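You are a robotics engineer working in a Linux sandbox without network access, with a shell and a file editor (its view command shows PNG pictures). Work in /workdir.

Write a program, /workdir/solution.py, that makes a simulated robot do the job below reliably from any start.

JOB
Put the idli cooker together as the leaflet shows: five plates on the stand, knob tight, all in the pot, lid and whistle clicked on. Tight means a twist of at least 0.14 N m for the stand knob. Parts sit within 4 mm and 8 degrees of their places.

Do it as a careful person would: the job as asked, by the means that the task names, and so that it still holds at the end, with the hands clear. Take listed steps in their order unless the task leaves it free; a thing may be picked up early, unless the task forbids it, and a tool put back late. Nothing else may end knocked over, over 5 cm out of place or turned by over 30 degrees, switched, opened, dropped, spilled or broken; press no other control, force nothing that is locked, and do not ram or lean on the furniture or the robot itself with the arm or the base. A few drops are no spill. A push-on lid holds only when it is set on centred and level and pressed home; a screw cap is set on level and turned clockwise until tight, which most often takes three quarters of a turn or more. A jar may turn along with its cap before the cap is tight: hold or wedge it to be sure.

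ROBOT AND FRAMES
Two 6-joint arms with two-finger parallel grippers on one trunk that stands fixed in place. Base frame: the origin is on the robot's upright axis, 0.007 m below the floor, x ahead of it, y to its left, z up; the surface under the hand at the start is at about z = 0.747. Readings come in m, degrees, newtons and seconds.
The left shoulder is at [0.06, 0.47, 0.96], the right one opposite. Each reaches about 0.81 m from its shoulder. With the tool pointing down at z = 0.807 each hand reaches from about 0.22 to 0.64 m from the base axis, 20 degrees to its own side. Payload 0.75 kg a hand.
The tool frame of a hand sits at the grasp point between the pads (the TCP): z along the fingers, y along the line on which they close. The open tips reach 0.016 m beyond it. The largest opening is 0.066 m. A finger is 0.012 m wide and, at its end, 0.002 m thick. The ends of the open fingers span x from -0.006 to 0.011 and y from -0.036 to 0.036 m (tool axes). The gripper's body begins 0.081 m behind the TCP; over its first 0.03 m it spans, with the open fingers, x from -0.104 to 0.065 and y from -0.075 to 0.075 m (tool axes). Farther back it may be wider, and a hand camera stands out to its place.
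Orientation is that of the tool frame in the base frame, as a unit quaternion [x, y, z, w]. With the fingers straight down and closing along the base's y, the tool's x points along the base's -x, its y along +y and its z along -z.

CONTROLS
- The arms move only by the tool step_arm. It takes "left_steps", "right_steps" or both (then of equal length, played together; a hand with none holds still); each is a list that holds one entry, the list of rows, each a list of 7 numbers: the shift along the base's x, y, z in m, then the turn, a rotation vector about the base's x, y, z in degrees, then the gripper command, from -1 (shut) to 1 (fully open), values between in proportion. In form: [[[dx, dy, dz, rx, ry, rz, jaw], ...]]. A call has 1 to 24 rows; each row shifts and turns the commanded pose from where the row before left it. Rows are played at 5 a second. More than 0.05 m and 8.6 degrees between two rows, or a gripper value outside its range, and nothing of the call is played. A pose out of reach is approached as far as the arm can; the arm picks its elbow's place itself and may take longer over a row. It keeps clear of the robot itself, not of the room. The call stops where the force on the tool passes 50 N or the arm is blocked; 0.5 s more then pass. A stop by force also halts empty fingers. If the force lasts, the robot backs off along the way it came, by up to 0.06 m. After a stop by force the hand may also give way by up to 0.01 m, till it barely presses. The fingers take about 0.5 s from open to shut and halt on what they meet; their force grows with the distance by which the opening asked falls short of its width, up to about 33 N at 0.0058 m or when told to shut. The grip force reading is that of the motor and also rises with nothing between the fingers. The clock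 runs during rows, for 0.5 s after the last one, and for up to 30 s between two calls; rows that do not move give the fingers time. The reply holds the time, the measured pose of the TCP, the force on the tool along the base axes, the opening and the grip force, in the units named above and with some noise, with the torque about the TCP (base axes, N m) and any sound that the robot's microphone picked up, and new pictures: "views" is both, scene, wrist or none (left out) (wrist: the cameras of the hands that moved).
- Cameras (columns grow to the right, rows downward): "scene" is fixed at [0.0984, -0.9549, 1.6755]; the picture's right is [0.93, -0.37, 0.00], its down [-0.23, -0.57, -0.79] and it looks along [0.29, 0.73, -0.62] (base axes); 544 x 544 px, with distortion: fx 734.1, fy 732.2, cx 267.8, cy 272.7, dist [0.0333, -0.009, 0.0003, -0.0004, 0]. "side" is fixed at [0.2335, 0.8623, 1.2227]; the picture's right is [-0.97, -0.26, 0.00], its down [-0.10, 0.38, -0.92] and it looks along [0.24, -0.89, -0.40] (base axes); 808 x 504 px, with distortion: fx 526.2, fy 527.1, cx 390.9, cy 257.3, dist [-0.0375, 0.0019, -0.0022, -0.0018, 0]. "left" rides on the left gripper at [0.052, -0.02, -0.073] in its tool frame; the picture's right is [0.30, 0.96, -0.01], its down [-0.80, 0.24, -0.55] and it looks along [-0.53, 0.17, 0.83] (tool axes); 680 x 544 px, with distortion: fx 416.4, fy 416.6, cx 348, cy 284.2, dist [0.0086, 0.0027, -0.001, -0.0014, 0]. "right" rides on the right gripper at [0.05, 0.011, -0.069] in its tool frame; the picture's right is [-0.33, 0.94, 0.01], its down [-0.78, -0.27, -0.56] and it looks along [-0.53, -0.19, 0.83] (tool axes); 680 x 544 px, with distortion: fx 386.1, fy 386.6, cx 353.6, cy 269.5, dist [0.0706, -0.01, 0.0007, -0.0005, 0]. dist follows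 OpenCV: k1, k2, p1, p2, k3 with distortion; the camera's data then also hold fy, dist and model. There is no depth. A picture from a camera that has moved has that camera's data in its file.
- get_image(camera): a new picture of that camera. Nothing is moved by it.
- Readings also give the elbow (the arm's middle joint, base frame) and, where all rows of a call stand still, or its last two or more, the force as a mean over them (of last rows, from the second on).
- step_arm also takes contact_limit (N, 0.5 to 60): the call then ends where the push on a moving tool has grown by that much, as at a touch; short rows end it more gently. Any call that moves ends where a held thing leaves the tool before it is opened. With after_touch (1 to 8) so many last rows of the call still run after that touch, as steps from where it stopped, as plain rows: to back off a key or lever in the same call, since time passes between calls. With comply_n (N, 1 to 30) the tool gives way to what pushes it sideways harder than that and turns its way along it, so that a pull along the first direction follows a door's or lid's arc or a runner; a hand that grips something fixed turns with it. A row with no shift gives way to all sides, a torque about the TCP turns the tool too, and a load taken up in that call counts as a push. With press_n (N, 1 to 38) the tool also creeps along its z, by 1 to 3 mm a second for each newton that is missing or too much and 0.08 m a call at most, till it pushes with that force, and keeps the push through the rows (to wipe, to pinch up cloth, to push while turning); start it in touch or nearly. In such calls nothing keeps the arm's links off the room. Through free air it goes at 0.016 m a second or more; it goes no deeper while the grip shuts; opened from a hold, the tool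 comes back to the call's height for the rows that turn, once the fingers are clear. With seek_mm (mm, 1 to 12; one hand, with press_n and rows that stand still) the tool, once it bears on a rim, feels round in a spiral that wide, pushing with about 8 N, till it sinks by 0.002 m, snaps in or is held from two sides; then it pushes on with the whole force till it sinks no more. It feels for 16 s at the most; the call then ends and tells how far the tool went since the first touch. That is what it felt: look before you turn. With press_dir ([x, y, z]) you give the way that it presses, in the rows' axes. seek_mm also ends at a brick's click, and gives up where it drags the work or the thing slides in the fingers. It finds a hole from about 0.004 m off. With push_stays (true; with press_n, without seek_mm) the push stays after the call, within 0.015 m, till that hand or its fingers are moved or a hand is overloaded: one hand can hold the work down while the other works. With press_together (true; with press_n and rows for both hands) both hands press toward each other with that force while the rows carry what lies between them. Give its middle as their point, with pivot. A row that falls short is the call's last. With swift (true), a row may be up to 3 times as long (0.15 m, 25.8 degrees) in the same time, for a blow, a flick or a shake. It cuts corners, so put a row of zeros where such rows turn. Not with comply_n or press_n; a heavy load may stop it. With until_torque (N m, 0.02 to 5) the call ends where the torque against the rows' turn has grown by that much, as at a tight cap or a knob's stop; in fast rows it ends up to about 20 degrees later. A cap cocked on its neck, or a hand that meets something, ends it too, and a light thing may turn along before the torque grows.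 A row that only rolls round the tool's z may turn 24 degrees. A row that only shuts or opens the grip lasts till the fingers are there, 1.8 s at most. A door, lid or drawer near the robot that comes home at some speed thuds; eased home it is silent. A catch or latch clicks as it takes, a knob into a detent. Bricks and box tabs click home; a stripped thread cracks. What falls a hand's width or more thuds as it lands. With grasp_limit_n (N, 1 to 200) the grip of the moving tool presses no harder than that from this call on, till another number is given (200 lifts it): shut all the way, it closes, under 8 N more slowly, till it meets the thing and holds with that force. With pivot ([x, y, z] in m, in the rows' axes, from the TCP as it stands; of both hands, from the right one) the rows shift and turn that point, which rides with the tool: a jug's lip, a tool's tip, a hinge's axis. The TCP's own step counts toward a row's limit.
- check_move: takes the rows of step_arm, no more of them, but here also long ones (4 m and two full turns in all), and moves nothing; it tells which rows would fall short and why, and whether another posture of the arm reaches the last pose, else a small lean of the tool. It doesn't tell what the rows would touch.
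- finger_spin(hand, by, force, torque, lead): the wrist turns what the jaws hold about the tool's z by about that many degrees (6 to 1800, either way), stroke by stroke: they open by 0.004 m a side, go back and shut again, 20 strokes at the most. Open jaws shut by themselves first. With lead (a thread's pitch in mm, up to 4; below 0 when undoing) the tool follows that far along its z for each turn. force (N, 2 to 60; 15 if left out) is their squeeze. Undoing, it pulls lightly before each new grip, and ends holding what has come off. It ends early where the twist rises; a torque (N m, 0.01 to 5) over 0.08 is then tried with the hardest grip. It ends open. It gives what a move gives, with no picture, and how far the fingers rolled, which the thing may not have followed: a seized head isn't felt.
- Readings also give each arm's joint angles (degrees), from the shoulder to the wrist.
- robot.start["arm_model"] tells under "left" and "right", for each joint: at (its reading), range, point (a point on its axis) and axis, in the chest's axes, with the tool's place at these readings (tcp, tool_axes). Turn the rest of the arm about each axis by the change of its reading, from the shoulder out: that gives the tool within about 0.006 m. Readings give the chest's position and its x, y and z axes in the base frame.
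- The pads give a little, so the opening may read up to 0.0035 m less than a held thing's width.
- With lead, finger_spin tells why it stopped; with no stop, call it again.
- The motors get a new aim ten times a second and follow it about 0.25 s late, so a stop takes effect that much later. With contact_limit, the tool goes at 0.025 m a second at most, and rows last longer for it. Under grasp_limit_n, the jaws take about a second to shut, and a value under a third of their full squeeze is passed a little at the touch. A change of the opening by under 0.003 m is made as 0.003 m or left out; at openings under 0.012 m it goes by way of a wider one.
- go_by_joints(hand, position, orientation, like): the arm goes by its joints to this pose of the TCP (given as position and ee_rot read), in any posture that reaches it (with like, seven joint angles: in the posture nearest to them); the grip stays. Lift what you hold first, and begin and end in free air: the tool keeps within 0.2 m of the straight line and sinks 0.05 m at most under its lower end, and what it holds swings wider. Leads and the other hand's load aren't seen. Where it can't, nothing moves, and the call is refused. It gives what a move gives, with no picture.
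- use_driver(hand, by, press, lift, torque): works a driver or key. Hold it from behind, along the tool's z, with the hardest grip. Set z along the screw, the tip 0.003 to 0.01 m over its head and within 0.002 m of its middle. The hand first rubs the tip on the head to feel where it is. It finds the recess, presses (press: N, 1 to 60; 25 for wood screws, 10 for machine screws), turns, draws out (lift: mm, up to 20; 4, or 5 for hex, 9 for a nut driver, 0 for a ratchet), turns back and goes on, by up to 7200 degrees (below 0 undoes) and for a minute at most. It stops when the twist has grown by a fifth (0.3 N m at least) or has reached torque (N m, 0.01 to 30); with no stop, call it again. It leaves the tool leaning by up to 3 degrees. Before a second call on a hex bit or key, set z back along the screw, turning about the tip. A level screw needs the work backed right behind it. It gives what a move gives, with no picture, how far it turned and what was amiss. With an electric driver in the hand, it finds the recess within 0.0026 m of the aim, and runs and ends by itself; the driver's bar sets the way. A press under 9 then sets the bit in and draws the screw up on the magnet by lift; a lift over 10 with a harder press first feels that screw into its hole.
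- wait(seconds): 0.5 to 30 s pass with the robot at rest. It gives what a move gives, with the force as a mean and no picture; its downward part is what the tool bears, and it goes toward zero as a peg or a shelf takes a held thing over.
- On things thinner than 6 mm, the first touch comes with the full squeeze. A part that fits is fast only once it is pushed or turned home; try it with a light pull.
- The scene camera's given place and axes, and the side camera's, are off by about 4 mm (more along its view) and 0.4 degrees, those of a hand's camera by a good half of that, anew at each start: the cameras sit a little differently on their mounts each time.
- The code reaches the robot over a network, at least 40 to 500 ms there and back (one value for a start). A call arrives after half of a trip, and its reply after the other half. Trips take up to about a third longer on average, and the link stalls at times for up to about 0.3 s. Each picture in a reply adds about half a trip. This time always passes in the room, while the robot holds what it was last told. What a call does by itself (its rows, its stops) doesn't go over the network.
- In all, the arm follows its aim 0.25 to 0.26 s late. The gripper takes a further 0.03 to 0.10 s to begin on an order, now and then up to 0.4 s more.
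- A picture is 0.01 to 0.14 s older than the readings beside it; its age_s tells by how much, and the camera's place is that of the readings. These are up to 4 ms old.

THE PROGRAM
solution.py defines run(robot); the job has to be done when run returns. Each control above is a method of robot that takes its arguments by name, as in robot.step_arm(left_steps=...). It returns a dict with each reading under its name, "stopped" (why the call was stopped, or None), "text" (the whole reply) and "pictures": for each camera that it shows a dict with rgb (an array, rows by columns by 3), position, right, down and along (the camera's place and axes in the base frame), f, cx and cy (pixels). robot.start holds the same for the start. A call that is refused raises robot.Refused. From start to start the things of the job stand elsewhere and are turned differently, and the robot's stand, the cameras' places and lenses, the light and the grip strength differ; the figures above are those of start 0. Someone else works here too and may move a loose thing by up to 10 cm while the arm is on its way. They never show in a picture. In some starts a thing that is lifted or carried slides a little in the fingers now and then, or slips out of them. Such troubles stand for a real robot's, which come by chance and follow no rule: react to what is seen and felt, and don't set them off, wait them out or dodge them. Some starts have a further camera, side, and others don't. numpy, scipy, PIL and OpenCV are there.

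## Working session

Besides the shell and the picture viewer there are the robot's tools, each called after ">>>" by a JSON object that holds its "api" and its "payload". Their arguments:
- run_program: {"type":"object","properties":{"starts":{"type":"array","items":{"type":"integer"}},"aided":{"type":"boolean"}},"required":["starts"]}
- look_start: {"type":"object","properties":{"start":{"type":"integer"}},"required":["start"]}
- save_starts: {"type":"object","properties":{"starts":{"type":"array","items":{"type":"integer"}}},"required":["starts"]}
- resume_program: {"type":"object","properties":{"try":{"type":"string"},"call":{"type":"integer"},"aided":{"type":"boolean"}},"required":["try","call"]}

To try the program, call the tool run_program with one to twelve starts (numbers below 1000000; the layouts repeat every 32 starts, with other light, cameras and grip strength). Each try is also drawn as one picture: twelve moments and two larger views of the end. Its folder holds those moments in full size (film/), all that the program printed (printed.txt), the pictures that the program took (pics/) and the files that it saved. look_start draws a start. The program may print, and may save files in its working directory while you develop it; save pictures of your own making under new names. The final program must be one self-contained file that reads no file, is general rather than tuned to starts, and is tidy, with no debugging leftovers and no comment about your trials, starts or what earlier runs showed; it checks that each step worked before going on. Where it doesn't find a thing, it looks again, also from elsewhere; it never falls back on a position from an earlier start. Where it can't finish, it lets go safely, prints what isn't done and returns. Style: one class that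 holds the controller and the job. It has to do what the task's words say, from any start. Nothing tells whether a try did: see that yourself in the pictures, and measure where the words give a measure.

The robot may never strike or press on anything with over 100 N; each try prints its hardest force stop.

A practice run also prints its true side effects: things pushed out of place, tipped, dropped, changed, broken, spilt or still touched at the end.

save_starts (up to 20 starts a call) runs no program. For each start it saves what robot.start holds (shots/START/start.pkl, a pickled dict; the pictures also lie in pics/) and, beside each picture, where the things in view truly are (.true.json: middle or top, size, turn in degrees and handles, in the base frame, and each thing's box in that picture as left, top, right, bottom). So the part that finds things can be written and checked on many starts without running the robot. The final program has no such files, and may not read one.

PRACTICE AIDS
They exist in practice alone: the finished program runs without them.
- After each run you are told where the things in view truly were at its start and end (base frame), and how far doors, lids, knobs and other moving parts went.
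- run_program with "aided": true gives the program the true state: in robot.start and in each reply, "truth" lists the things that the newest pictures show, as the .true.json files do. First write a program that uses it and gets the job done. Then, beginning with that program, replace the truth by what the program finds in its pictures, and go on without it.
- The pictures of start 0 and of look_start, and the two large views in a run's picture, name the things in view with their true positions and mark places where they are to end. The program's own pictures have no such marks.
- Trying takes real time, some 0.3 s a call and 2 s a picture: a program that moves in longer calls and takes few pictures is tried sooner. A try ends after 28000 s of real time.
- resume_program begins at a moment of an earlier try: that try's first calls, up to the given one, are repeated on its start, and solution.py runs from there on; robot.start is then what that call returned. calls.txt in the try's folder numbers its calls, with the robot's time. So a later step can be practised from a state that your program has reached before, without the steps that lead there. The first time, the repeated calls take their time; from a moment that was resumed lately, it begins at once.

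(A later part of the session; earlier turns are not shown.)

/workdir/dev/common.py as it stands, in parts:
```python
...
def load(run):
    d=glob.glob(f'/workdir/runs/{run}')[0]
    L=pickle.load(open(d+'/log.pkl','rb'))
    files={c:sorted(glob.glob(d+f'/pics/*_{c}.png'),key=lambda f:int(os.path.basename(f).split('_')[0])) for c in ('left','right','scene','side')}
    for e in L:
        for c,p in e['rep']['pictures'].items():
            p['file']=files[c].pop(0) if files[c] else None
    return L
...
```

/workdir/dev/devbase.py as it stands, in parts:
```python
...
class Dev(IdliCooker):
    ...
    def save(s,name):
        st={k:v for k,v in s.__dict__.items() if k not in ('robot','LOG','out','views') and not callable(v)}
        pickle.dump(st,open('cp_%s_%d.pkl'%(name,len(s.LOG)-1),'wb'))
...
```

```bash
cd /workdir/src && cat p5_job.py
```

```text
    # ------------------------------------------------------------ handling

    def grasp(self, arm, thing, grip):
        """Grips the thing with the tool at that pose in the thing's frame."""
        _, opening, arm.width = self.grips(thing)
        planned = thing.pose @ grip
        self.make_way(arm)
        self.travel(arm, raised(planned, HOVER))
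        self.set_opening(arm, FULL_OPENING)
        if not self.sight(self.look(arm), thing):
            self.locate(arm, thing)
        goal = thing.pose @ grip
        if apart(goal, planned) > 0.015 or abs(gap(goal, planned)[5]) > 15 * DEG:
            raise self.astray(thing, "has moved")
        if norm(gap(self.tool(arm), raised(planned, HOVER))[:3]) > 0.02:
            self.travel(arm, raised(goal, HOVER))
        self.set_opening(arm, opening)
        self.settle(arm, raised(goal, LIFT), 1.5 * MM)
        if self.lower(arm, raised(goal, MM), 3.5 * MM):
            if gap(self.tool(arm), goal)[2] > 7 * MM:
                raise self.astray(thing, "is in the fingers' way")
            goal[2, 3] = self.tool(arm)[2, 3] + 3 * MM
            self.ease(arm)
        self.settle(arm, goal)
        self.set_opening(arm, 0)
        if abs(arm.opening - arm.width) > 1.8 * MM + 0.06 * arm.width:
            self.set_opening(arm, opening)
            raise self.astray(thing, "isn't between the fingers")
        miss = (inv(self.tool(arm)) @ thing.pose @ grip)[:3, 3]
        arm.held, arm.grip, arm.unloadings = thing, frame(miss * [1, 0, 1]) @ inv(grip), 0

    def take(self, arm, thing, grip):
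        """Grips the thing and lifts it, away from what stands close."""
        self.grasp(arm, thing, grip)
        shifts = np.vstack([np.zeros(3), circle(8 * MM, 0, 8)])
        room = self.room(frame(shifts) @ thing.pose, self.skin(thing), self.others(thing))
        goal = frame(shifts[np.minimum(room, 0.01).argmax()]) @ raised(thing.pose @ grip, LIFT)
        for attempt in range(3):
            if gap(goal, self.tool(arm))[2] < 7 * MM:
                break
            if attempt == 2:
                self.overtaxed(arm)
            self.straight(arm, goal, 0.04)
            self.check_hold(arm)

    def check_grip(self, arm):
        """Measures how the held thing sits in the fingers. Gives the picture of what lies beyond it."""
        view, thing = self.look(arm), arm.held
        self.check_hold(arm)
        face = self.face(thing)
        self.move(thing, self.tool(arm) @ arm.grip)
        if face.kind in PLAY:
            fits = [match(view, face.kind, raised(face.pose, -slid * MM), self.scale, spread_of(*PLAY[face.kind]),
                          slack=3 * MM) for slid in (0, 4, 8, 12)]
            best = max(filter(None, fits), key=lambda fit: fit.count, default=None)
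            if best:
                self.move(thing, best.pose @ inv(face.pose) @ thing.pose)
                arm.grip = inv(self.tool(arm)) @ thing.pose
        if thing is not self.lid:
            view.clear = masked(view, apply(thing.pose, self.skin(thing)))
        return view

    def let_go(self, arm, rise=HOVER):
        """Opens the hand and draws it up."""
        thing, arm.held = arm.held, None
        self.ease(arm)
        self.move(thing, self.tool(arm) @ arm.grip)
        self.set_opening(arm, self.grips(thing)[1])
        self.straight(arm, raised(self.tool(arm), rise), 0.06)
        self.set_opening(arm, FULL_OPENING)

    def put_down(self, arm, pose):
        """Sets what the hand holds on the board."""
        thing = arm.held
        self.travel(arm, raised(pose, LIFT) @ inv(arm.grip))
        self.check_grip(arm)
        goal = pose @ inv(arm.grip)
        if not self.heavy(thing):
            self.settle(arm, raised(goal, 0.02), 2 * MM)
        self.lower(arm, raised(goal, -0.016))
        if gap(self.tool(arm), goal)[2] > (0.016 if self.face(thing).kind in PLAY else LIFT - 2 * MM):
            raise RuntimeError(f"something is under the {thing.kind}")
        self.let_go(arm)
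        self.move(thing, self.standing(thing.pose))
        if not self.sight(self.look(arm), thing):
            self.locate(arm, thing)

    def shift(self, thing, away=None):
        """Moves the thing toward a spot where the left hand can work on it, or else clears the way to it.
        Tells whether anything could be moved."""
        plan = self.plan_shift(thing, away)
        if not plan:
            return not away and any(self.shift(other, thing) for other in self.in_the_way(thing))
        self.take(plan.arm, thing, plan.grip)
        self.put_down(plan.arm, plan.pose)
        return True

    def bring(self, thing, bearable=4 * MM):
        """Passes the thing on till it stands handy for the left hand, as far as there is room."""
        for _ in range(4):
            if self.unease(thing, thing.pose[:2, 3]) < bearable or not self.shift(thing):
                break

    def fetch(self, thing, base, heights, turns=TURNS, tilts=(0,)):
        """Gets the thing into the left hand, fit to go on the base at one of the turns. Gives that turn."""
        for most in (2, 3, 5, 9):
            cost, grip, turn = self.plan_fit(thing, base, heights, turns, tilts)
            if cost < most or not self.shift(thing) and cost < np.inf:
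                self.take(self.left, thing, grip)
                return turn
        raise RuntimeError(f"the {thing.kind} can't be taken")

    def take_upright(self, thing):
        """Grips the thing, by what is on top of it, with the left hand upright."""
        grips = self.grips(thing, (0,))[0]
        self.grasp(self.left, thing, grips[abs(joints_for(self.left, thing.pose @ grips)[:, 5]).argmin()])

    def over(self, base, height, turn):
        """The tool pose that has what the left hand holds upright on the base's axis."""
        return upright(base.pose[:3, 3] + [0, 0, height * self.scale], turn) @ inv(self.left.grip)

    def height_on(self, base):
        """How high on the base the foot of what the left hand holds is, at the parts' nominal size."""
        return ((self.tool(self.left) @ self.left.grip)[2, 3] - base.pose[2, 3]) / self.scale

    def aim(self, base, face=None):
        """Measures the held thing and its base in one picture."""
        whole = base.base or base
        was = whole.pose
        if not self.sight(self.check_grip(self.left), whole, face) or apart(whole.pose, was) > 0.02:
            raise self.astray(whole, "isn't where it was")

    def line_up(self, base, top, turn, face=None):
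        """Brings what the left hand holds just over the top of the base, aiming by sight."""
        self.travel(self.left, self.over(base, top + 0.025, turn))
        for clearance in (0.012, 0.005):
            self.aim(base, face)
            self.settle(self.left, self.over(base, top + clearance, turn), clearance / 10)

    def attach(self, part, base, seat):
        part.base = base
        base.parts.append(part)
        self.move(part, upright(base.pose[:3, 3] + [0, 0, seat * self.scale], yaw_of(part.pose)))

    def detach(self, part):
        part.base.parts.pop()
        part.base = None

    def unload(self, arm):
        """Puts what the hand holds down on a free spot; where that keeps failing, on what is below."""
        thing = arm.held
        self.move(thing, self.tool(arm) @ arm.grip)
        plan = self.best_drop(thing, self.plan_drop(arm, thing, inv(arm.grip)[None], np.zeros(1)))
        arm.unloadings += 1
        if plan and arm.unloadings < 3:
            self.put_down(arm, plan.pose)
        elif self.lower(arm, raised(self.tool(arm), self.board - 0.03 - thing.pose[2, 3]), 4 * MM):
            self.let_go(arm)
            self.astray(thing)
        else:
            raise RuntimeError(f"there is nothing to put the {thing.kind} on")

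    def recover(self):
        """Frees the hands after a setback and finds what has gone astray."""
        for arm in self.arms:
            self.ease(arm)
            if not arm.held and arm.jaw == -1:
                self.set_opening(arm, arm.opening + 0.02)
            if (rise := arm.free_height - self.tool(arm)[2, 3]) > 5 * MM:
                self.straight(arm, raised(self.tool(arm), rise), 0.04)
            self.check_hold(arm)
            if arm.held:
                self.unload(arm)
            arm.strength = min(arm.strength + 0.2, STRONG_SHOULDER)
        while self.strays:
            thing = self.strays[-1]
            if not (thing.kind == "plate" and apart(thing.pose, self.stand.pose) < 0.01 and self.threaded(thing)):
                self.move(thing, self.standing(thing.pose))
                self.search(thing)
            self.strays.pop()

    # ----------------------------------------------------------------- job

    def make_room(self):
        """Brings the stand to a handy spot once there is one, and the small parts out of the plates' way."""
        stand = self.stand
        if self.stack and (self.unease(stand, self.free_spots(stand)[0]) < -4 * MM).any():
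            self.bring(stand)
        stays = self.stack and self.unease(stand, stand.pose[:2, 3]) < 4 * MM
        for thing in (self.knob, self.whistle):
            if apart(thing.pose, stand.pose) < (SPACINGS[thing.kind]["stand"] - 5 * MM if stays else 0.08) * self.scale:
                self.shift(thing)

    def plan_plate(self, plate, turns):
        """Plans the plate's way down the rod, at one of these turns against the plate below."""
        heights = ROD_TOP - 0.03, max(FIRST_SEAT + PLATE_STEP * len(self.stack), PALM_CLEAR)
        return self.plan_fit(plate, self.stand, heights, yaw_of(self.face(self.stand).pose) + turns, TILTS)

    def loose_plates(self):
        """First the plate that is most in the stand's way or frees the best spot for it; once the stand
        is settled, the farthest, which is easiest to get at while the stack is low."""
        def urgency(plate):
            xy = plate.pose[:2, 3]
            return (30 * min(apart(plate.pose, self.stand.pose), 0.133 * self.scale) + max(0.06 - self.inset(xy), 0)
                    + max(self.unease(self.stand, xy, plate), 0) + 0.3 * np.clip(self.in_lane(self.stand, xy), 0, 0.06))
        loose = [plate for plate in self.plates if not plate.base]
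        if self.stack and self.unease(self.stand, self.stand.pose[:2, 3]) < 4 * MM:
            return sorted(loose, key=lambda plate: -norm(plate.pose[:2, 3] - self.left.shoulder[:2]))
        return sorted(loose, key=urgency)

    def next_plate(self):
        """Brings a plate within the left hand's reach. Gives it with the grip and the turn for the stand."""
        turns = np.array([STAGGER]) if self.stack else TURNS
        self.make_room()
        for plate in self.loose_plates():
            for most in (2.5, 9):
                if self.plan_plate(plate, turns)[0] > most and self.shift(plate):
                    self.make_room()
            cost, grip, turn = self.plan_plate(plate, turns)
            if cost > 3.5 and self.stack:
                cost, grip, turn = self.plan_plate(plate, STAGGER * np.array([1, 3, 5]))
            if cost < np.inf:
                return plate, grip, turn
        if not (apart(self.pot.pose, plate.pose) < 0.25 and self.shift(self.pot, plate)):
            self.shift(self.stand)
        raise RuntimeError("no plate can be taken to the stand")

    def thread_plate(self, count):
        """Puts plates on the stand till it holds that many."""
        arm, stand = self.left, self.stand
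        while len(self.stack) < count:
            plate, grip, turn = self.next_plate()
            if not self.stack:
                self.locate(arm, stand)
            self.take(arm, plate, grip)
            seat = FIRST_SEAT + PLATE_STEP * len(self.stack)
            self.travel(arm, self.over(stand, ROD_TOP + 0.022, turn))
            self.settle(arm, self.over(stand, ROD_TOP + 0.01, turn), 2 * MM)
            self.check_grip(arm)
            self.settle(arm, self.over(stand, ROD_TOP - 0.004, turn))
            if self.lower(arm, self.over(stand, ROD_TOP - 0.024, turn)):
                raise self.astray(stand, "isn't under the plate's hub")
            seated = self.lower(arm, self.over(stand, max(seat - 0.015, PALM_CLEAR), turn), 4 * MM)
            if self.stack and self.height_on(stand) < seat - 3.5 * MM:
                self.ease(arm)
                self.check_grip(arm)
                if not seated or self.height_on(stand) < seat - 7 * MM:
                    raise self.astray(stand, "doesn't take the plate")
            self.let_go(arm, max(ROD_TOP + 0.01 - self.height_on(stand), HOVER))
            if not self.threaded(plate):
                self.astray(stand)
                raise self.astray(plate, "isn't on the stand")

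    def threaded(self, plate):
        """Checks by sight that the plate lies on top of those on the stand."""
        seat = FIRST_SEAT + PLATE_STEP * len(self.stack)
        was = self.stand.pose
        self.attach(plate, self.stand, seat)
        self.stack.append(plate)
        for turn in (None, 0, 70):
            view = self.look(self.left) if turn is None else self.look_at(self.left, plate.pose[:3, 3], 0.2, turn * DEG)
            fit = view and self.spot(view, self.stand)
            if fit and apart(fit.pose, was) < 0.02 and abs(fit.pose[2, 3] - plate.pose[2, 3]) < 4 * MM:
                return self.sight(view, self.stand)
        self.detach(self.stack.pop())
        return False

    def screwing_pose(self):
        """The tool upright round the knob on the stand, rolled back for a full stroke."""
        top = self.stack[-1].pose[:3, 3]
        height = (KNOB_SEAT - FIRST_SEAT - 4 * PLATE_STEP + 0.014) * self.scale + PAD
        return frame(top + [0, 0, height], hand_axes(np.arctan2(*(top - self.left.shoulder)[1::-1]) + STROKE, 0.0))

    def start_knob(self):
        """Sets the knob on the rod and gives it its first turn."""
        arm, stand = self.left, self.stand
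        self.bring(stand)
        self.fetch(self.knob, stand, [KNOB_SEAT])
        turn = yaw_of(self.screwing_pose() @ arm.grip)
        for depth in (3, 3, 2.5, 2, 1.5):
            self.line_up(stand, ROD_TOP, turn)
            if not self.lower(arm, self.over(stand, KNOB_SEAT - 4 * MM, turn), 2 * MM):
                raise self.astray(stand, "isn't under the knob")
            self.press(arm, 8)
            if self.height_on(stand) < ROD_TOP - depth * MM:
                break
            self.ease(arm)
            self.straight(arm, raised(self.tool(arm), 0.015), 0.03)
        else:
            raise RuntimeError("the knob doesn't go over the rod")
        self.roll(arm, -STROKE, 13.5 * DEG)
        self.check_hold(arm)
        arm.held = None
        self.attach(self.knob, stand, KNOB_SEAT)
        self.end_stroke()

    def begin_stroke(self, force):
        """Grips the knob on the rod and bears down, so that the stand doesn't turn along."""
        arm = self.left
        _, opening, width = self.grips(self.stand)
        self.settle(arm, self.screwing_pose())
        self.set_opening(arm, 0)
        if abs(arm.opening - width) > 3 * MM:
            self.set_opening(arm, opening)
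            self.detach(self.knob)
            raise self.astray(self.knob, "isn't on the rod")
        self.press(arm, force)

    def end_stroke(self):
        """Lets go of the knob and rolls back. Gives how far the plates have turned along."""
        arm, stand, was = self.left, self.stand, self.stack[-1].pose
        self.ease(arm)
        self.move(stand, frame(gap(self.tool(arm), stand.pose)[:3] * [1, 1, 0]) @ stand.pose)
        self.set_opening(arm, FULL_OPENING)
        self.roll(arm, STROKE, 22 * DEG)
        if not self.sight(self.look(arm), stand) or apart(stand.pose, was) > 0.02:
            raise self.astray(stand, "isn't where it was")
        return abs(gap(self.stack[-1].pose, was)[5])

    def tighten_knob(self):
        """Runs the knob down stroke by stroke, and then twists it tight under a firm push."""
        arm, idle = self.left, []
        if norm(gap(self.tool(arm), self.screwing_pose())[:3]) > 0.015:
            self.bring(self.stand)
            self.make_way(arm)
            self.travel(arm, raised(self.screwing_pose(), HOVER))
            if not self.sight(self.look(arm), self.stand) or apart(self.tool(arm), self.stand.pose) > 0.02:
                raise self.astray(self.stand, "isn't where it was")
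        for angle in STROKE - np.arange(1, 11) * 6 * DEG:
            self.roll(arm, angle, 7 * DEG)
            idle.append(arm.twist)
        self.roll(arm, STROKE, 22 * DEG)
        for _ in range(10):
            self.begin_stroke(6)
            self.roll(arm, -STROKE, 13.5 * DEG)
            twist = arm.twist - np.mean(idle)
            if self.end_stroke() > 30 * DEG or twist > TIGHT:
                break
        for force in (24, 30, 34, 34):
            self.begin_stroke(force)
            self.tight = self.twist_tight(force, np.mean(idle))
            self.end_stroke()
            if self.tight:
                self.straight(arm, raised(self.tool(arm), HOVER))
                return
        raise RuntimeError("the knob doesn't get tight")

    def twist_tight(self, force, idle):
        """Turns the gripped knob in small steps, feeling the twist beyond that of the idle wrist.
        Tells whether it has safely passed what counts as tight."""
        arm, twists = self.left, [0, 0, TIGHT]
        while arm.aim[5] > -STROKE + 12 * DEG:
            self.press(arm, force - 4)
            self.roll(arm, arm.aim[5] - (5 if max(twists[-2:]) > 0.6 * TIGHT else 12) * DEG, 7 * DEG)
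            twists.append(arm.twist - idle)
            if np.mean(twists[-3:]) > 1.7 * TIGHT:
                return True
        return np.mean(twists[-12:]) > 1.15 * TIGHT

    def screw_knob(self):
        if not self.knob.base:
            self.start_knob()
        if not self.tight:
            self.tighten_knob()

    def bring_pot(self):
        """Clears the pot's way and brings it to where the left hand can reach into it."""
        if self.unease(self.pot, self.pot.pose[:2, 3]) > 4 * MM:
            self.lane = self.plan_lane()
            for thing in (self.stand, self.whistle):
                if self.in_lane(thing, thing.pose[:2, 3]) > 0.015:
                    self.bring(thing)
            self.bring(self.pot, 0.02)
        if norm(self.pot.pose[:2, 3] - self.left.shoulder[:2]) > WORKING_REACH["pot"] + 0.035:
            self.shift(self.whistle)
            raise RuntimeError("the pot can't be brought close")
        self.lane = None
        for turn in (-60, 60):
            self.sight(self.look_at(self.left, self.face_point(self.pot), 0.3, turn * DEG), self.pot)
        self.locate(self.left, self.pot)

    def fill_pot(self):
        """Lowers the stand with its plates into the middle of the pot."""
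        arm, pot, stand, top = self.left, self.pot, self.stand, self.stack[-1]
        if stand.base:
            self.detach(stand)
        if apart(stand.pose, pot.pose) > 0.02:
            self.bring_pot()
            turns = yaw_of(pot.pose) + TOP_TURN - yaw_of(top.pose) + yaw_of(stand.pose) + np.array([0, np.pi])
            turn = self.fetch(stand, pot, [RIM - 0.03, POT_FLOOR], turns, TILTS[:3])
            self.travel(arm, self.over(pot, RIM + 0.022, turn))
            self.check_grip(arm)
            self.settle(arm, self.over(pot, RIM + 0.008, turn))
            if self.lower(arm, self.over(pot, 0.045, turn), 4 * MM):
                raise self.astray(pot, "isn't under the stand")
            self.settle(arm, self.over(pot, 0.035, turn))
            self.sight(self.check_grip(arm), pot)
        else:
            turn = yaw_of(stand.pose)
            self.take_upright(stand)
        allowance = np.zeros(3)
        for within in (1.5, 1.7, 2, 2, 2.5):
            self.settle(arm, frame(allowance) @ self.over(pot, 0.012, turn))
            self.lower(arm, frame(allowance) @ self.over(pot, POT_FLOOR - 8 * MM, turn), 1.6 * MM)
            self.ease(arm)
            miss = gap(pot.pose, self.tool(arm) @ arm.grip)[:2]
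            if norm(miss) < within * MM:
                break
            allowance[:2] = np.clip(allowance[:2] + 0.6 * miss, -2.5 * MM, 2.5 * MM)
            self.check_grip(arm)
        self.let_go(arm)
        self.attach(stand, pot, POT_FLOOR)
        view = self.look(arm)
        rim = match(view, "pot", pot.pose, self.scale, spread_of(*LOOSENESS["pot"]))
        plate = match(view, "plate", top.pose, self.scale, spread_of(*LOOSENESS["plate"]))
        if not (rim and plate):
            raise self.astray(pot, "doesn't show the plates inside")
        pot.pose, top.pose = rim.pose, plate.pose
        if apart(rim.pose, plate.pose) > 2.8 * MM:
            raise RuntimeError("the stand is off the pot's middle")

    def click_on(self, part, base, top, seat, face):
        """Sets the part on its base and presses till it snaps in."""
        arm = self.left
        if part.base:
            self.detach(part)
        elif norm(self.pot.pose[:2, 3] - arm.shoulder[:2]) > WORKING_REACH["stand"]:
            self.bring(self.pot)
        turn = self.fetch(part, base, [seat], tilts=TILTS[:3 + (part is self.lid)])
        grip, snaps = inv(arm.grip), self.snaps
        for _ in range(3):
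            self.line_up(base, top, turn, face)
            self.lower(arm, self.over(base, seat - 8 * MM, turn), 2 * MM)
            if self.snaps == snaps and self.height_on(base) > seat + 5 * MM:
                self.ease(arm)
                continue
            self.leave_on(base, seat)
            if self.snaps == snaps:
                self.press_home(part)
            if self.snaps > snaps:
                return
            self.detach(part)
            self.grasp(arm, part, grip)
            self.straight(arm, raised(self.tool(arm), 0.015), 0.03)
            if self.height_on(base) < seat + 6 * MM:
                self.lower(arm, self.over(base, seat - 8 * MM, turn), 2 * MM)
                return self.leave_on(base, seat)
        raise RuntimeError(f"the {part.kind} doesn't click on")

    def leave_on(self, base, seat):
        part = self.left.held
        self.let_go(self.left)
        self.attach(part, base, seat)
        self.sight(self.look(self.left), self.pot)

    def press_home(self, part):
        """Presses on the top of the part with the fingertips."""
        arm, (height, opening) = self.left, np.array(PRESSING[part.kind]) * MM
        axes = hand_axes(*np.array(list(product(TURNS, TILTS[:4]))).T)
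        tools = frame(apply(part.pose, [0, 0, height * self.scale]) - axes @ FINGERTIP, axes)
        turning = norm(gap(tools, self.tool(arm))[:, 3:], axis=1)
        goal = tools[np.argmin(self.effort(arm, raised(tools, -0.03)) + 0.3 * turning)]
        self.travel(arm, raised(goal, 0.022))
        self.set_opening(arm, opening)
        self.settle(arm, raised(goal, 0.015))
        snaps = self.snaps
        if self.lower(arm, raised(goal, -6 * MM), 2 * MM) and self.snaps == snaps:
            self.press(arm, 36)
        self.ease(arm)
        self.straight(arm, raised(self.tool(arm), 0.025))
        self.set_opening(arm, FULL_OPENING)

    def persist(self, *actions):
        """Tries the actions till they are done, recovering from setbacks. Tells whether they were done."""
        for _ in range(9):
            try:
                for action in (self.recover, *actions):
                    action()
                return True
            except (RuntimeError, self.robot.Refused) as setback:
                print(f"Setback: {setback}.")
        return False

    def work(self):
        steps = [("finding the parts", self.survey),
                 *((f"plate {count} on the stand", partial(self.thread_plate, count)) for count in range(1, 6)),
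                 ("knob tight", self.screw_knob),
                 ("all in the pot", self.fill_pot),
                 ("lid clicked on", lambda: self.click_on(self.lid, self.pot, RIM, LID_SEAT, self.stack[-1])),
                 ("whistle clicked on", lambda: self.click_on(self.whistle, self.lid, PIN_TOP, WHISTLE_SEAT, self.lid))]
        while steps and self.persist(self.review, steps[0][1]):
            steps.pop(0)
        self.strays.clear()
        for arm in self.arms:
            self.persist(partial(self.park, arm))
        print("Not done: " + ", ".join(what for what, _ in steps) + "." if steps else "The idli cooker is put together.")
```

```bash
cd /workdir && ls; ls tries 2>/dev/null | head -3; grep -l "robot's body" -r --include=printed.txt . | head -20; grep -h "out of reach" -r --include=printed.txt . | sed -E 's/.*\((row [0-9]+: )?//' | sed -E 's/short by.*//' | sort | uniq -c
```

```text
__pycache__
dev
pics
runs
shots
solution.py
src
src_old
start0
      1 ['stopped', 'text', 'time', 'left_position', 'left_ee_rot', 'left_ft_force', 'left_torque', 'left_width', 'left_gripper_force', 'left_joint angles', 'left_elbow', 'left hand out of reach, approached as far as the arm can', 'right_position', 'right_ee_rot', 'right_ft_force', 'right_torque', 'right_width', 'right_gripper_force', 'right_joint angles', 'right_elbow', "left joints allow a turn about the tool's z of", 'chest position', 'chest axes', 'truth', 'pictures'])
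      1 the arm can't take that pose from this posture; 
      1 the arm is stretched; 
```

```bash
cd /workdir && ls runs | tail -8; ls runs/032_start74 | head -30; cat dev/r.sh; cat dev/lg.sh; grep -h "out of reach" runs/*/log.txt 2>/dev/null | sed -E 's/.*\((row [0-9]+: )?//' | sed -E 's/short by.*//' | sort | uniq -c; grep -l "robot's body" runs/*/log.txt; cat dev/devbase.py | head -120
```

```text
031_start69
031_start70
032_start31
032_start66
032_start71
032_start72
032_start73
032_start74
calls.txt
cp_step0_0.pkl
cp_step10_985.pkl
cp_step11_987.pkl
cp_step1_66.pkl
cp_step2_123.pkl
cp_step3_243.pkl
cp_step4_297.pkl
cp_step5_350.pkl
cp_step6_408.pkl
cp_step7_581.pkl
cp_step8_752.pkl
cp_step9_818.pkl
film
film.png
log.pkl
out.txt
pics
printed.txt
solution.py
#!/bin/bash
# r.sh run nth before [after]
f=$(ls /workdir/runs/$1/out.txt); n=$(grep -n RAISE $f | sed -n "$2p" | cut -d: -f1)
echo "== $1"; sed -n "$((n-$3)),$((n+${4:-0}))p" $f | sed 's/ t[0-9]*\] */] /; s/-> None//; s/  */ /g' | cut -c1-${W:-150}
#!/bin/bash
# lg.sh 026s15 from to
awk -F'[][ ]' -v a=$2 -v b=$3 '$2>=a && $2<=b' /workdir/runs/${1/s/_start}/out.txt | sed 's/ t[0-9]*\] */] /; s/-> None//; s/  */ /g' | grep -v "] aim \|] ease\|] -> *$" | cut -c1-${W:-130}


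import pickle, traceback, time, sys
def brief(x):
    if isinstance(x,Record):
        if hasattr(x,'rgb'): return 'view%d'%getattr(x,'k',-1)
        if hasattr(x,'cost'): return brief((x.cost,x.grip,x.pose,x.arm))
        if hasattr(x,'share'): return 'fit(%s n%d sh%.2f)'%(brief(x.pose),x.count,x.share)
        return getattr(x,'name','rec')
    if isinstance(x,np.ndarray):
        if x.shape==(4,4): return '<%.1f %.1f %.1f y%.0f t%.1f>'%(*(x[:3,3]*1e3),yaw_of(x if x[2,2]>0 else x@frame(mat=TOOL_DOWN))/DEG,np.arccos(min(1,abs(x[2,2])))/DEG)
        return 'arr%s'%(x.shape,) if x.size>6 else str(x.round(4).tolist())
    if isinstance(x,(float,np.floating)): return '%.4g'%x
    if isinstance(x,(tuple,list)): return '('+' '.join(map(brief,x))+')'
    return str(x)[:40]
class Dev(IdliCooker):
    def __init__(s, robot):
        s.LOG=[]; s.tag='start'; s.out=open('out.txt','w'); s.truth={}; s.now=0; s.depth=[]
        np.set_printoptions(precision=1,suppress=True,linewidth=200)
        s.rec('start',{},robot.start)
        super().__init__(robot)
    def say(s,*a): print('[%d t%.0f]'%(len(s.LOG)-1,s.now)+' '*len(s.depth),*a,file=s.out); s.out.flush()
    def rec(s,name,kw,rep):
        d=dict(rep); d['pictures']={k:{a:(b if a!='rgb' else None) for a,b in v.items()} for k,v in rep.get('pictures',{}).items()}
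        s.now=rep.get('time',s.now)
        if rep.get('truth'): s.truth=rep['truth']
        s.LOG.append(dict(name=name,kw=kw,rep=d,tag='/'.join(s.depth) or s.tag))
        if hasattr(s,'arms'): s.LOG[-1]['aim']={a.name:(a.aim.copy(),a.slack.copy()) for a in s.arms}
        std=('stopped','text','time','truth','pictures','chest','arm_model','taken','stops so far')
        for k,v in rep.items():
            if not k.startswith(std+('left_','right_')) and 'joints allow' not in k: s.say('   !!',k,':',v)
        if rep.get('stopped'): s.say('   STOP',rep['stopped'])
    def call(s,control,**kw):
        rep=super().call(control,**kw); s.rec(control,kw,rep); return rep
    def view_of(s,arm,reply):
        v=super().view_of(arm,reply); v.k=len(s.LOG)-1
        s.LOG[-1].setdefault('state',{})[arm.name]=dict(pose=v.pose,faults=arm.faults.copy(),scale=s.scale,board=s.board,tool=s.tool(arm),
            things={t.name:None if t.pose is None else t.pose.copy() for t in s.things},held=arm.held and arm.held.name,grip=getattr(arm,'grip',None),outline=s.outline)
        return v
    def persist(s,*step):
        s.save('step%d'%len(s.__dict__.setdefault('done',[]))); r=super().persist(*step); s.done.append(r); return r
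    def save(s,name):
        st={k:v for k,v in s.__dict__.items() if k not in ('robot','LOG','out','views') and not callable(v)}
        pickle.dump(st,open('cp_%s_%d.pkl'%(name,len(s.LOG)-1),'wb'))
def _wrap(name,loud):
    f=getattr(Dev,name,None)
    if f is None: return
    def g(s,*a,**k):
        head=name+' '+' '.join(map(brief,a))
        if loud: s.say(head)
        s.depth.append(name)
        try: r=f(s,*a,**k)
        except (RuntimeError,s.robot.Refused) as e:
            s.depth.pop()
            if not getattr(e,'told',0): s.say('RAISE',head,':',e); e.told=1
            raise
        s.depth.pop(); extra=''
        if name in('lower','press','settle','roll','ease','set_opening'): extra=' at %s F%.1f T%.2f w%.1f'%(brief(s.tool(a[0])),a[0].push,a[0].twist,a[0].opening*1e3)
        if name=='sight': extra=' '+brief(a[1].pose)
        if name in('check_grip','grasp'): extra=' grip '+brief(inv(a[0].grip))+' w%.1f'%(a[0].opening*1e3)
        if name=='survey': extra=' scale %.4f board %.4f '%(s.scale,s.board)+' '.join(t.name+brief(t.pose) for t in s.things)
        if not loud or r is not None or extra: s.say(('' if loud else head),'->',brief(r),extra)
        return r
    setattr(Dev,name,g)
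for n in 'review survey search locate grasp take let_go put_down shift bring fetch take_upright line_up aim make_room thread_plate threaded start_knob tighten_knob twist_tight end_stroke bring_pot fill_pot click_on press_home unload'.split(): _wrap(n,True)
for n in 'sight check_grip lower press settle roll ease travel plan_shift plan_fit'.split(): _wrap(n,False)
def run(robot):
    if 'STATE' in globals():
        import base64,zlib
        d=Dev.__new__(Dev); d.__dict__.update(pickle.loads(zlib.decompress(base64.b64decode(STATE))))
        d.robot=robot; d.LOG=[]; d.views=[]; d.out=open('out.txt','w'); d.resumed=True; d.rec('start',{},robot.start)
        np.set_printoptions(precision=1,suppress=True,linewidth=200)
    else: d=Dev(robot); d.resumed=False
    try: main(d)
    except Exception: d.say(traceback.format_exc()); print(traceback.format_exc()[-400:])
    finally: d.say('cpu %.0f'%time.process_time()); pickle.dump(d.LOG,open('log.pkl','wb')); d.out.close()
KIND={'idli plate':'plate','idli stand':'stand','stand knob':'knob','whistle':'whistle','idli pot lid':'lid','idli pot':'pot'}grep: runs/*/log.txt: No such file or directory
```

```bash
cd /workdir && grep -h "out of reach" runs/0[123]*/out.txt 2>/dev/null | sed -E 's/.*\((row [0-9]+: )?//' | sed -E 's/short by.*//' | sort | uniq -c; grep -c "robot's body" runs/*/out.txt | grep -v ":0"; grep -h "robot's body" runs/*/out.txt | cut -c1-220 | head -5; cat dev/full.py dev/mk.sh; cat dev/lib.py | head -60
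```

```text
      9 1 is at the shoulder); 
     84 the arm is stretched; 
      3 the arm would meet the robot's body; 
runs/032_start74/out.txt:3
[826 t1558]          !! left hand out of reach, approached as far as the arm can : row 1 (row 1: the arm would meet the robot's body; short by 0.005 m and 1.0 degrees)
[864 t1648]          !! left hand out of reach, approached as far as the arm can : row 1 (row 1: the arm would meet the robot's body; short by 0.006 m and 0.0 degrees)
[878 t1682]          !! left hand out of reach, approached as far as the arm can : row 1 (row 1: the arm would meet the robot's body; short by 0.004 m and 0.0 degrees)
def main(d):
    if d.resumed:
        skip=[len(d.done)]; keep=d.persist
        def persist(*step):
            if skip[0]: skip[0]-=1; return True
            return keep(*step)
        d.persist=persist
    d.work()
    if d.truth: d.tag='end'; d.call('get_image',camera='scene')
#!/bin/bash
cd /workdir/dev
cat /workdir/src/p*.py /workdir/dev/devbase.py "$@" > /workdir/solution.py
if [ -n "$CP" ]; then python3 -c "
import base64,zlib,glob
f=glob.glob('/workdir/runs/$CP')[0]; import sys; print(f,file=sys.stderr)
print('STATE=%r'%base64.b64encode(zlib.compress(open(f,'rb').read())))" >> /workdir/solution.py; fi
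python3 -m py_compile /workdir/solution.py
import os
os.environ['OMP_NUM_THREADS']='1'; os.environ['OPENBLAS_NUM_THREADS']='1'
from common import *
_s=''.join(open(_f).read() for _f in sorted(glob.glob('/workdir/src/p*.py'))); open('/tmp/all.py','w').write(_s); exec(compile(_s,'/tmp/all.py','exec'))
np.set_printoptions(linewidth=220,suppress=True,precision=2)
def mkview(p):
    rgb=p['rgb'] if p.get('rgb') is not None else rd(p['file'])
    T=frame(p['position'],rot(rotvec(np.array([p['right'],p['down'],p['along']]).T)))
    return Record(rgb=rgb,read=T,pose=T,focal=np.array([p['f'],p['fy']]),centre=np.array([p['cx'],p['cy']]),dist=np.array(p['dist'],float),spots=dark_spots(rgb))
KIND={'idli plate':'plate','idli stand':'stand','stand knob':'knob','whistle':'whistle','idli pot lid':'lid','idli pot':'pot'}
class Fake:
    def __init__(s,start): s.start=start
def replay(run,tags=None):
    """views with the run's last calibration, and the truth"""
    L=load(run)
    def rep(e): r=dict(e['rep']); r['pictures']={c:withrgb(p) for c,p in r['pictures'].items() if c in('left','right')}; return r
    d=IdliCooker(Fake(rep(L[0]))); V=[]; T={}
    for e in L:
        for h,st in e.get('state',{}).items(): getattr(d,h).faults=st['faults']; d.scale=st['scale']; d.board=st['board']
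    for k,e in enumerate(L):
        for t in e['rep'].get('truth',[]):
            if t['name'] in KIND and t['name']!='idli plate': T[KIND[t['name']]]=t
            if t['name']=='green board': T['board']=t
        for h in e.get('state',{}):
            if k and (tags is None or e['tag'].startswith(tags)):
                r=rep(e); d.read(r); v=d.view_of(getattr(d,h),r); v.tag=e['tag']; v.k=k; v.T=dict(T); v.truth=r.get('truth'); V.append(v)
    return d,V
def tguess(d,v,kind):
    t=v.T[kind]; return upright([*t['centre'][:2],t['foot_top_z'][0]-v.T['board']['foot_top_z'][1]+d.board],np.radians(t['yaw']))
def draw(v,pose,circles,scale,im=None,col=(255,0,255),z=1):
    im=v.rgb.copy() if im is None else im
    for r,h,*c in circles:
        for p in project(v,apply(pose,scale*(circle(r*MM,h*MM,60)+np.r_[c or (0,0),0]*MM))): cv2.circle(im,(int((p[0]+.5)*z),int((p[1]+.5)*z)),1,col,-1)
    return im
def crop(v,pose,circles,scale,size=400,pad=1.25):
    px=project(v,apply(pose,scale*np.vstack([circle(r*MM,h*MM,30) for r,h in circles]))); c=(px.min(0)+px.max(0))/2; w=(px.max(0)-px.min(0)).max()*pad
    z=size/w; M=np.array([[z,0,size/2-c[0]*z],[0,z,size/2-c[1]*z]]); im=cv2.warpAffine(v.rgb,M,(size,size),flags=cv2.INTER_CUBIC)
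    im=(255*(im/255.)**0.6).astype(np.uint8)
    for i,(r,h) in enumerate(circles):
        for p in project(v,apply(pose,scale*circle(r*MM,h*MM,40)))@M[:,:2].T+M[:,2]: cv2.circle(im,(int(round(p[0])),int(round(p[1]))),1,[(255,0,255),(0,255,255),(255,255,0),(0,0,255),(255,0,0)][i%5],-1)
    return im
RUNS=['008_start%d'%s for s in (1,2,5,9,12,20,27,31)]+['007_start19']
_L={}
def at(run,k):
    """the controller as it was at log entry k, and that view"""
    if run not in _L: _L.clear(); _L[run]=load(run+'*' if '_' not in run else run)
    L=_L[run]
    def rep(e): r=dict(e['rep']); r['pictures']={c:withrgb(p) for c,p in r['pictures'].items() if c in('left','right')}; return r
    if 'arm_model' in L[0]['rep'] and len([c for c in L[0]['rep']['pictures'] if c in('left','right')])==2: d=IdliCooker(Fake(rep(L[0])))
    else: d=IdliCooker.__new__(IdliCooker)
    cps=sorted((int(f[:-4].split('_')[-1]),f) for f in glob.glob('/workdir/runs/%s/cp_*'%(run+'*' if '_' not in run else run)))
    cps=[f for n,f in cps if n<=k]
    if cps: d.__dict__.update(pickle.load(open(cps[-1],'rb')))
    e=L[k]; (h,st),=e['state'].items(); arm=getattr(d,h)
    arm.faults=st['faults']; d.scale=st['scale']; d.board=st['board']; d.outline=st['outline']
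    for t in d.things: t.pose=st['things'][t.name]
    arm.held=next((t for t in d.things if t.name==st['held']),None); arm.grip=st['grip']; arm.width=0
    r=rep(e); d.read(r); v=d.view_of(arm,r); v.k=k; v.truth=r.get('truth'); d.look=lambda a:v
    return d,v
def overlay(d,v,things,z=1.5,gamma=.7):
```

View /workdir/runs/032_start74/film.png

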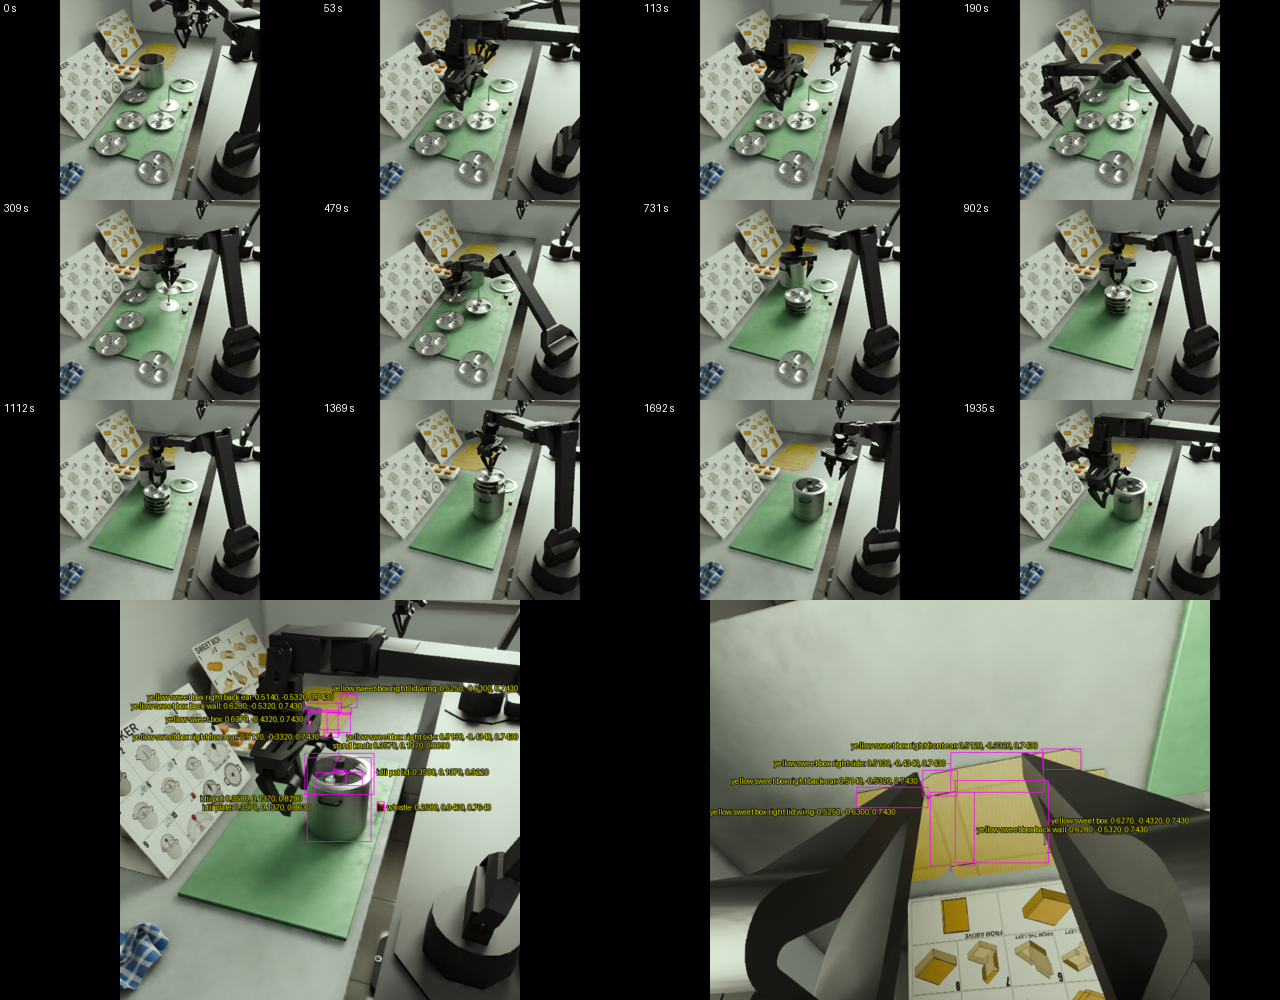

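```bash
cd /workdir/dev && grep -B3 RAISE ../runs/032_start74/out.txt | sed 's/ t[0-9]*\] */] /; s/-> None//; s/  */ /g' | cut -c1-170 | grep -v "sight\|^--"; sed -n '/\[985/,$p' ../runs/032_start74/out.txt | cut -c1-150 | tail; grep -i "body\|trunk\|torso\|platform" /workdir/start0/pics/*.json | head -3; python3 - <<'E'
import pickle
L=pickle.load(open('/workdir/runs/032_start74/log.pkl','rb'))
r=L[0]['rep']
print({k:v for k,v in r.items() if k not in('pictures','truth','text','arm_model')})
print(r['arm_model'].keys())
print(L[826]['rep']['text'][:900])
E
```

```text
[825] settle left <266.4 45.8 801.4 y-15 t30.0> 0.0015 at <265.3 46.5 802.9 y-15 t29.8> F5.2 T0.23 w40.0
[826] !! left hand out of reach, approached as far as the arm can : row 1 (row 1: the arm would meet the robot's body; short by 0.005 m and 1.0 degrees)
[826] lower left <266.4 45.8 774.4 y-15 t30.0> 0.0035 -> True at <265.3 46.5 802.9 y-15 t29.8> F5.6 T0.20 w40.0
[826] RAISE grasp left whistle <-2.6 0.7 21.1 y-15 t30.0> : the whistle is in the fingers' way
[841] settle right <265.6 41.1 801.2 y45 t37.0> 0.0015 at <265.0 40.9 800.9 y45 t36.9> F4.8 T-0.31 w40.0
[849] lower right <265.6 41.1 774.2 y45 t37.0> 0.0035 -> True at <265.4 43.9 781.2 y44 t37.5> F11.9 T0.28 w40.0
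[849] RAISE grasp right whistle <-2.8 -2.8 20.9 y45 t37.0> : the whistle is in the fingers' way
[863] settle left <266.3 45.8 801.4 y-15 t30.0> 0.0015 at <266.4 45.0 802.3 y-15 t30.1> F4.4 T-0.15 w40.0
[864] !! left hand out of reach, approached as far as the arm can : row 1 (row 1: the arm would meet the robot's body; short by 0.006 m and 0.0 degrees)
[864] lower left <266.3 45.8 774.4 y-15 t30.0> 0.0035 -> True at <266.1 45.4 800.7 y-15 t30.0> F4.4 T-0.20 w40.0
[864] RAISE grasp left whistle <-2.6 0.7 21.1 y-15 t30.0> : the whistle is in the fingers' way
[877] settle left <266.4 45.9 801.4 y-15 t30.0> 0.0015 at <266.4 45.0 803.3 y-15 t29.9> F4.1 T0.18 w40.0
[878] !! left hand out of reach, approached as far as the arm can : row 1 (row 1: the arm would meet the robot's body; short by 0.004 m and 0.0 degrees)
[878] lower left <266.4 45.9 774.4 y-15 t30.0> 0.0035 -> True at <266.4 45.0 803.3 y-15 t29.9> F5.3 T0.17 w40.0
[878] RAISE grasp left whistle <-2.6 0.7 21.1 y-15 t30.0> : the whistle is in the fingers' way
[895] settle right <265.3 41.3 801.2 y45 t37.0> 0.0015 at <264.6 41.5 800.0 y46 t36.9> F4.8 T0.20 w40.0
[902] lower right <265.3 41.3 774.2 y45 t37.0> 0.0035 -> True at <265.2 44.3 781.3 y44 t37.5> F11.1 T0.20 w40.0
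[902] RAISE grasp right whistle <-2.8 -2.8 20.9 y45 t37.0> : the whistle is in the fingers' way
[917] settle left <266.2 45.9 801.4 y-15 t30.0> 0.0015 at <265.7 46.0 801.4 y-15 t29.8> F5.1 T0.13 w40.0
[920] lower left <266.2 45.9 774.4 y-15 t30.0> 0.0035 -> True at <265.8 45.6 800.2 y-15 t29.7> F5.5 T0.24 w40.0
[920] RAISE grasp left whistle <-2.6 0.7 21.1 y-15 t30.0> : the whistle is in the fingers' way
[936] settle right <265.8 41.3 801.2 y45 t37.0> 0.0015 at <265.0 42.0 802.3 y45 t37.2> F5.4 T-0.30 w40.0
[943] lower right <265.8 41.3 774.2 y45 t37.0> 0.0035 -> True at <264.7 45.1 781.0 y44 t37.6> F9.6 T0.05 w40.0
[943] RAISE grasp right whistle <-2.8 -2.8 20.9 y45 t37.0> : the whistle is in the fingers' way
[957] settle left <266.2 45.7 801.4 y-15 t30.0> 0.0015 at <267.5 45.9 802.2 y-15 t30.2> F6.0 T0.26 w40.0
[960] lower left <266.2 45.7 774.4 y-15 t30.0> 0.0035 -> True at <266.8 45.7 800.6 y-15 t30.2> F5.1 T0.22 w40.0
[960] RAISE grasp left whistle <-2.6 0.7 21.1 y-15 t30.0> : the whistle is in the fingers' way
[977] settle right <265.6 41.4 801.2 y45 t37.0> 0.0015 at <264.7 41.8 801.9 y45 t37.1> F-9.3 T0.29 w40.0
[985] lower right <265.6 41.4 774.2 y45 t37.0> 0.0035 -> True at <265.3 44.5 781.0 y44 t37.4> F12.3 T0.16 w40.0
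[985] RAISE grasp right whistle <-2.8 -2.8 20.9 y45 t37.0> : the whistle is in the fingers' way
[985 t1923]      lower right <265.6 41.4 774.2 y45 t37.0> 0.0035 -> True  at <265.3 44.5 781.0 y44 t37.4> F12.3 T0.16 w40.0
[985 t1923]     RAISE grasp right whistle <-2.8 -2.8 20.9 y45 t37.0> : the whistle is in the fingers' way
[985 t1923] ease left -> None  at <340.2 458.2 1062.4 y0 t0.5> F-6.1 T0.09 w65.9
[986 t1925] ease right -> None  at <265.8 45.9 781.4 y44 t37.3> F7.2 T-0.22 w40.0
[987 t1928] ease left -> None  at <340.2 458.2 1062.4 y0 t0.5> F-5.0 T0.05 w65.9
[987 t1928] ease right -> None  at <268.0 46.5 824.7 y44 t37.9> F-8.7 T0.26 w40.0
[989 t1934] travel right <340.0 -460.0 1060.0 y0 t0.0> -> None 
[990 t1934] cpu 132
{'stopped': None, 'time': 0.0, 'left_position': [0.2955, 0.1959, 1.1388], 'left_ee_rot': [0.001, 1.0, 0.004, -0.003], 'left_ft_force': [-0.4, -0.4, -0.2], 'left_torque': [0.01, 0.06, -0.03], 'left_width': 0.0659, 'left_gripper_force': 0.1, 'left_joint angles': [49.3, 2.9, 0.0, 71.2, 0.0, 106.3, 49.2], 'left_elbow': [0.1089, 0.4132, 1.2571], 'right_position': [0.2749, -0.0922, 1.0769], 'right_ee_rot': [0.0, 1.0, -0.006, -0.003], 'right_ft_force': [0.3, 0.0, 0.5], 'right_torque': [-0.02, 0.02, 0.0], 'right_width': 0.0659, 'right_gripper_force': 0.1, 'right_joint angles': [60.4, 16.2, 0.0, 65.1, 0.0, 99.5, 60.3], 'right_elbow': [0.1302, -0.3478, 1.2322], 'chest position': [0.0003, -0.0, 0.96], 'chest axes': [[1.0, 0.0004, 0.0], [-0.0004, 1.0, 0.0], [0.0, 0.0, 1.0]]}
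dict_keys(['left', 'right'])
time: 1558.3
left_position: [0.2565, 0.0343, 0.8054]
left_ee_rot: [0.201, 0.94, -0.031, 0.273]
left_ft_force: [-0.4, -2.2, 5.6]
left_torque: [0.22, -0.04, 0.2]
left_width: 0.04
left_gripper_force: 0.0
left_joint angles: [76.5, 30.4, 0.0, 105.0, -48.4, 36.8, 90.1]
left_elbow: [0.107, 0.272, 1.189]
left hand out of reach, approached as far as the arm can: row 1 (row 1: the arm would meet the robot's body; short by 0.005 m and 1.0 degrees)
right_position: [0.3337, -0.4606, 1.0612]
right_ee_rot: [0.004, 1.0, 0.004, -0.019]
right_ft_force: [-4.5, 0.5, -5.4]
right_torque: [-0.04, -0.36, -0.05]
right_width: 0.0659
right_gripper_force: 0.0
right_joint angles: [1.6, -14.6, 0.0, 105.5, 0.5, 91.4, 2.0]
right_elbow: [0.042, -0.4701, 1.2648]
left joints allow a turn about the tool's z of: [30.0, -50.0]
chest position: [0.0003, -0.0, 0.96]
chest axes: [[1.0, 0.0, 0.0], [0.0, 1.0, 0.0], [0.0, 0.0, 1.0]
```

```bash
cd /workdir && cat > solution.py <<'E'
import numpy as np, pickle
from PIL import Image
from scipy.spatial.transform import Rotation as R
def run(robot):
    for c in ('scene','side','right'):
        try:
            r=robot.get_image(camera=c); Image.fromarray(np.asarray(r['pictures'][c]['rgb'],np.uint8)).save('my_%s.png'%c)
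        except robot.Refused as e: print(c,e)
    r=robot.check_move(right_steps=[[[0,0,0.1,0,0,0,1],[-0.1,0,0,0,0,0,1],[-0.1,0,0,0,0,0,1]]])
    print(r['text'][:900])
E
```

```text
(no output)
```

>>> {"api": "resume_program", "payload": {"try": "032_start74", "call": 849, "aided": true}}

```text
start 74: the program ran to its end; ended at 1610 s after 4 calls; force stops 0; side effects: the hand isn't clear of idli whistle; picture: runs/033_start74/film.png
truly, at the start (base frame, m): idli pot middle [0.525, -0.098, 0.829], turned -104.0 degrees; idli stand middle [0.371, 0.088, 0.82], turned -54.0 degrees; idli plate middle [0.368, 0.219, 0.768], turned 99.0 degrees; idli plate middle [0.314, 0.464, 0.762], turned -70.0 degrees; idli plate middle [0.506, 0.265, 0.768], turned 176.0 degrees; idli plate middle [0.519, 0.416, 0.768], turned 6.0 degrees; idli plate middle [0.557, 0.075, 0.768], turned -111.0 degrees; stand knob middle [0.281, 0.125, 0.764], turned 25.0 degrees; idli pot lid middle [0.341, -0.117, 0.778], turned 46.0 degrees; whistle middle [0.267, 0.046, 0.764], turned 74.0 degrees; green board middle [0.431, 0.129, 0.747], turned -89.0 degrees
truly, at the end (base frame, m): idli pot middle [0.358, 0.137, 0.829], turned -88.0 degrees; idli stand middle [0.357, 0.137, 0.824], turned -52.0 degrees; idli plate middle [0.357, 0.137, 0.783], turned 92.0 degrees; idli plate middle [0.357, 0.137, 0.863], turned -27.0 degrees; idli plate middle [0.357, 0.138, 0.823], turned -147.0 degrees; idli plate middle [0.357, 0.137, 0.843], turned -87.0 degrees; idli plate middle [0.357, 0.137, 0.803], turned 153.0 degrees; stand knob middle [0.357, 0.137, 0.889], turned -126.0 degrees; idli pot lid middle [0.358, 0.137, 0.922], turned 61.0 degrees; whistle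 middle [0.268, 0.046, 0.764], turned 74.0 degrees; green board middle [0.431, 0.128, 0.747], turned -89.0 degrees; napkin middle [0.624, 0.624, 0.756], its own corners [[0.601, 0.574, 0.742], [0.562, 0.668, 0.765], [0.575, 0.654, 0.756], [0.691, 0.56, 0.742]], 29% lying open; mango sweet middle [0.685, -0.111, 0.787], turned 93.0 degrees
truly, parts that move: yellow sweet box right side turns from 90 (shut) to 0 (open) degrees: 0 at the start, 0 to 0 on the way, 0 at the end; yellow sweet box right back ear turns from 90 (shut) to 0 (open) degrees: 0 at the start, 0 to 0 on the way, 0 at the end; yellow sweet box right front ear turns from 90 (shut) to 0 (open) degrees: -0 at the start, -0 to -0 on the way, -0 at the end; yellow sweet box right lid wing turns from 90 (shut) to 0 (open) degrees: 0 at the start, 0 to 0 on the way, 0 at the end; yellow sweet box back wall turns from 90 (shut) to 0 (open) degrees: -0 at the start, -0 to -0 on the way, -0 at the end; yellow sweet box inner wall turns from 90 (shut) to 0 (open) degrees: 0 at the start, 0 to 0 on the way, 0 at the end; yellow sweet box wall top turns from 90 (shut) to 0 (open) degrees: -0 at the start, -0 to -0 on the way, -0 at the end; yellow sweet box front wall turns from 90 (shut) to 0 (open) degrees: -0 at the start, -0 to -0 on the way, -0 at the end
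every row is in reach
```

```bash
cd /workdir/runs/033_start74 && ls . film | head -30; python3 -c "
from PIL import Image
import glob
ims=[Image.open(f) for f in sorted(glob.glob('my_*.png'))]
W=sum(i.width for i in ims);o=Image.new('RGB',(W,560));x=0
for i in ims:o.paste(i,(x,0));x+=i.width
o.save('/workdir/dev/m0.png')"
```

```text
.:
calls.txt
film
film.png
my_right.png
my_scene.png
my_side.png
pics
printed.txt
solution.py

film:
00_0s.png
01_53s.png
02_94s.png
03_165s.png
04_277s.png
05_430s.png
06_590s.png
07_811s.png
08_1001s.png
09_1232s.png
10_1446s.png
11_1610s.png
```

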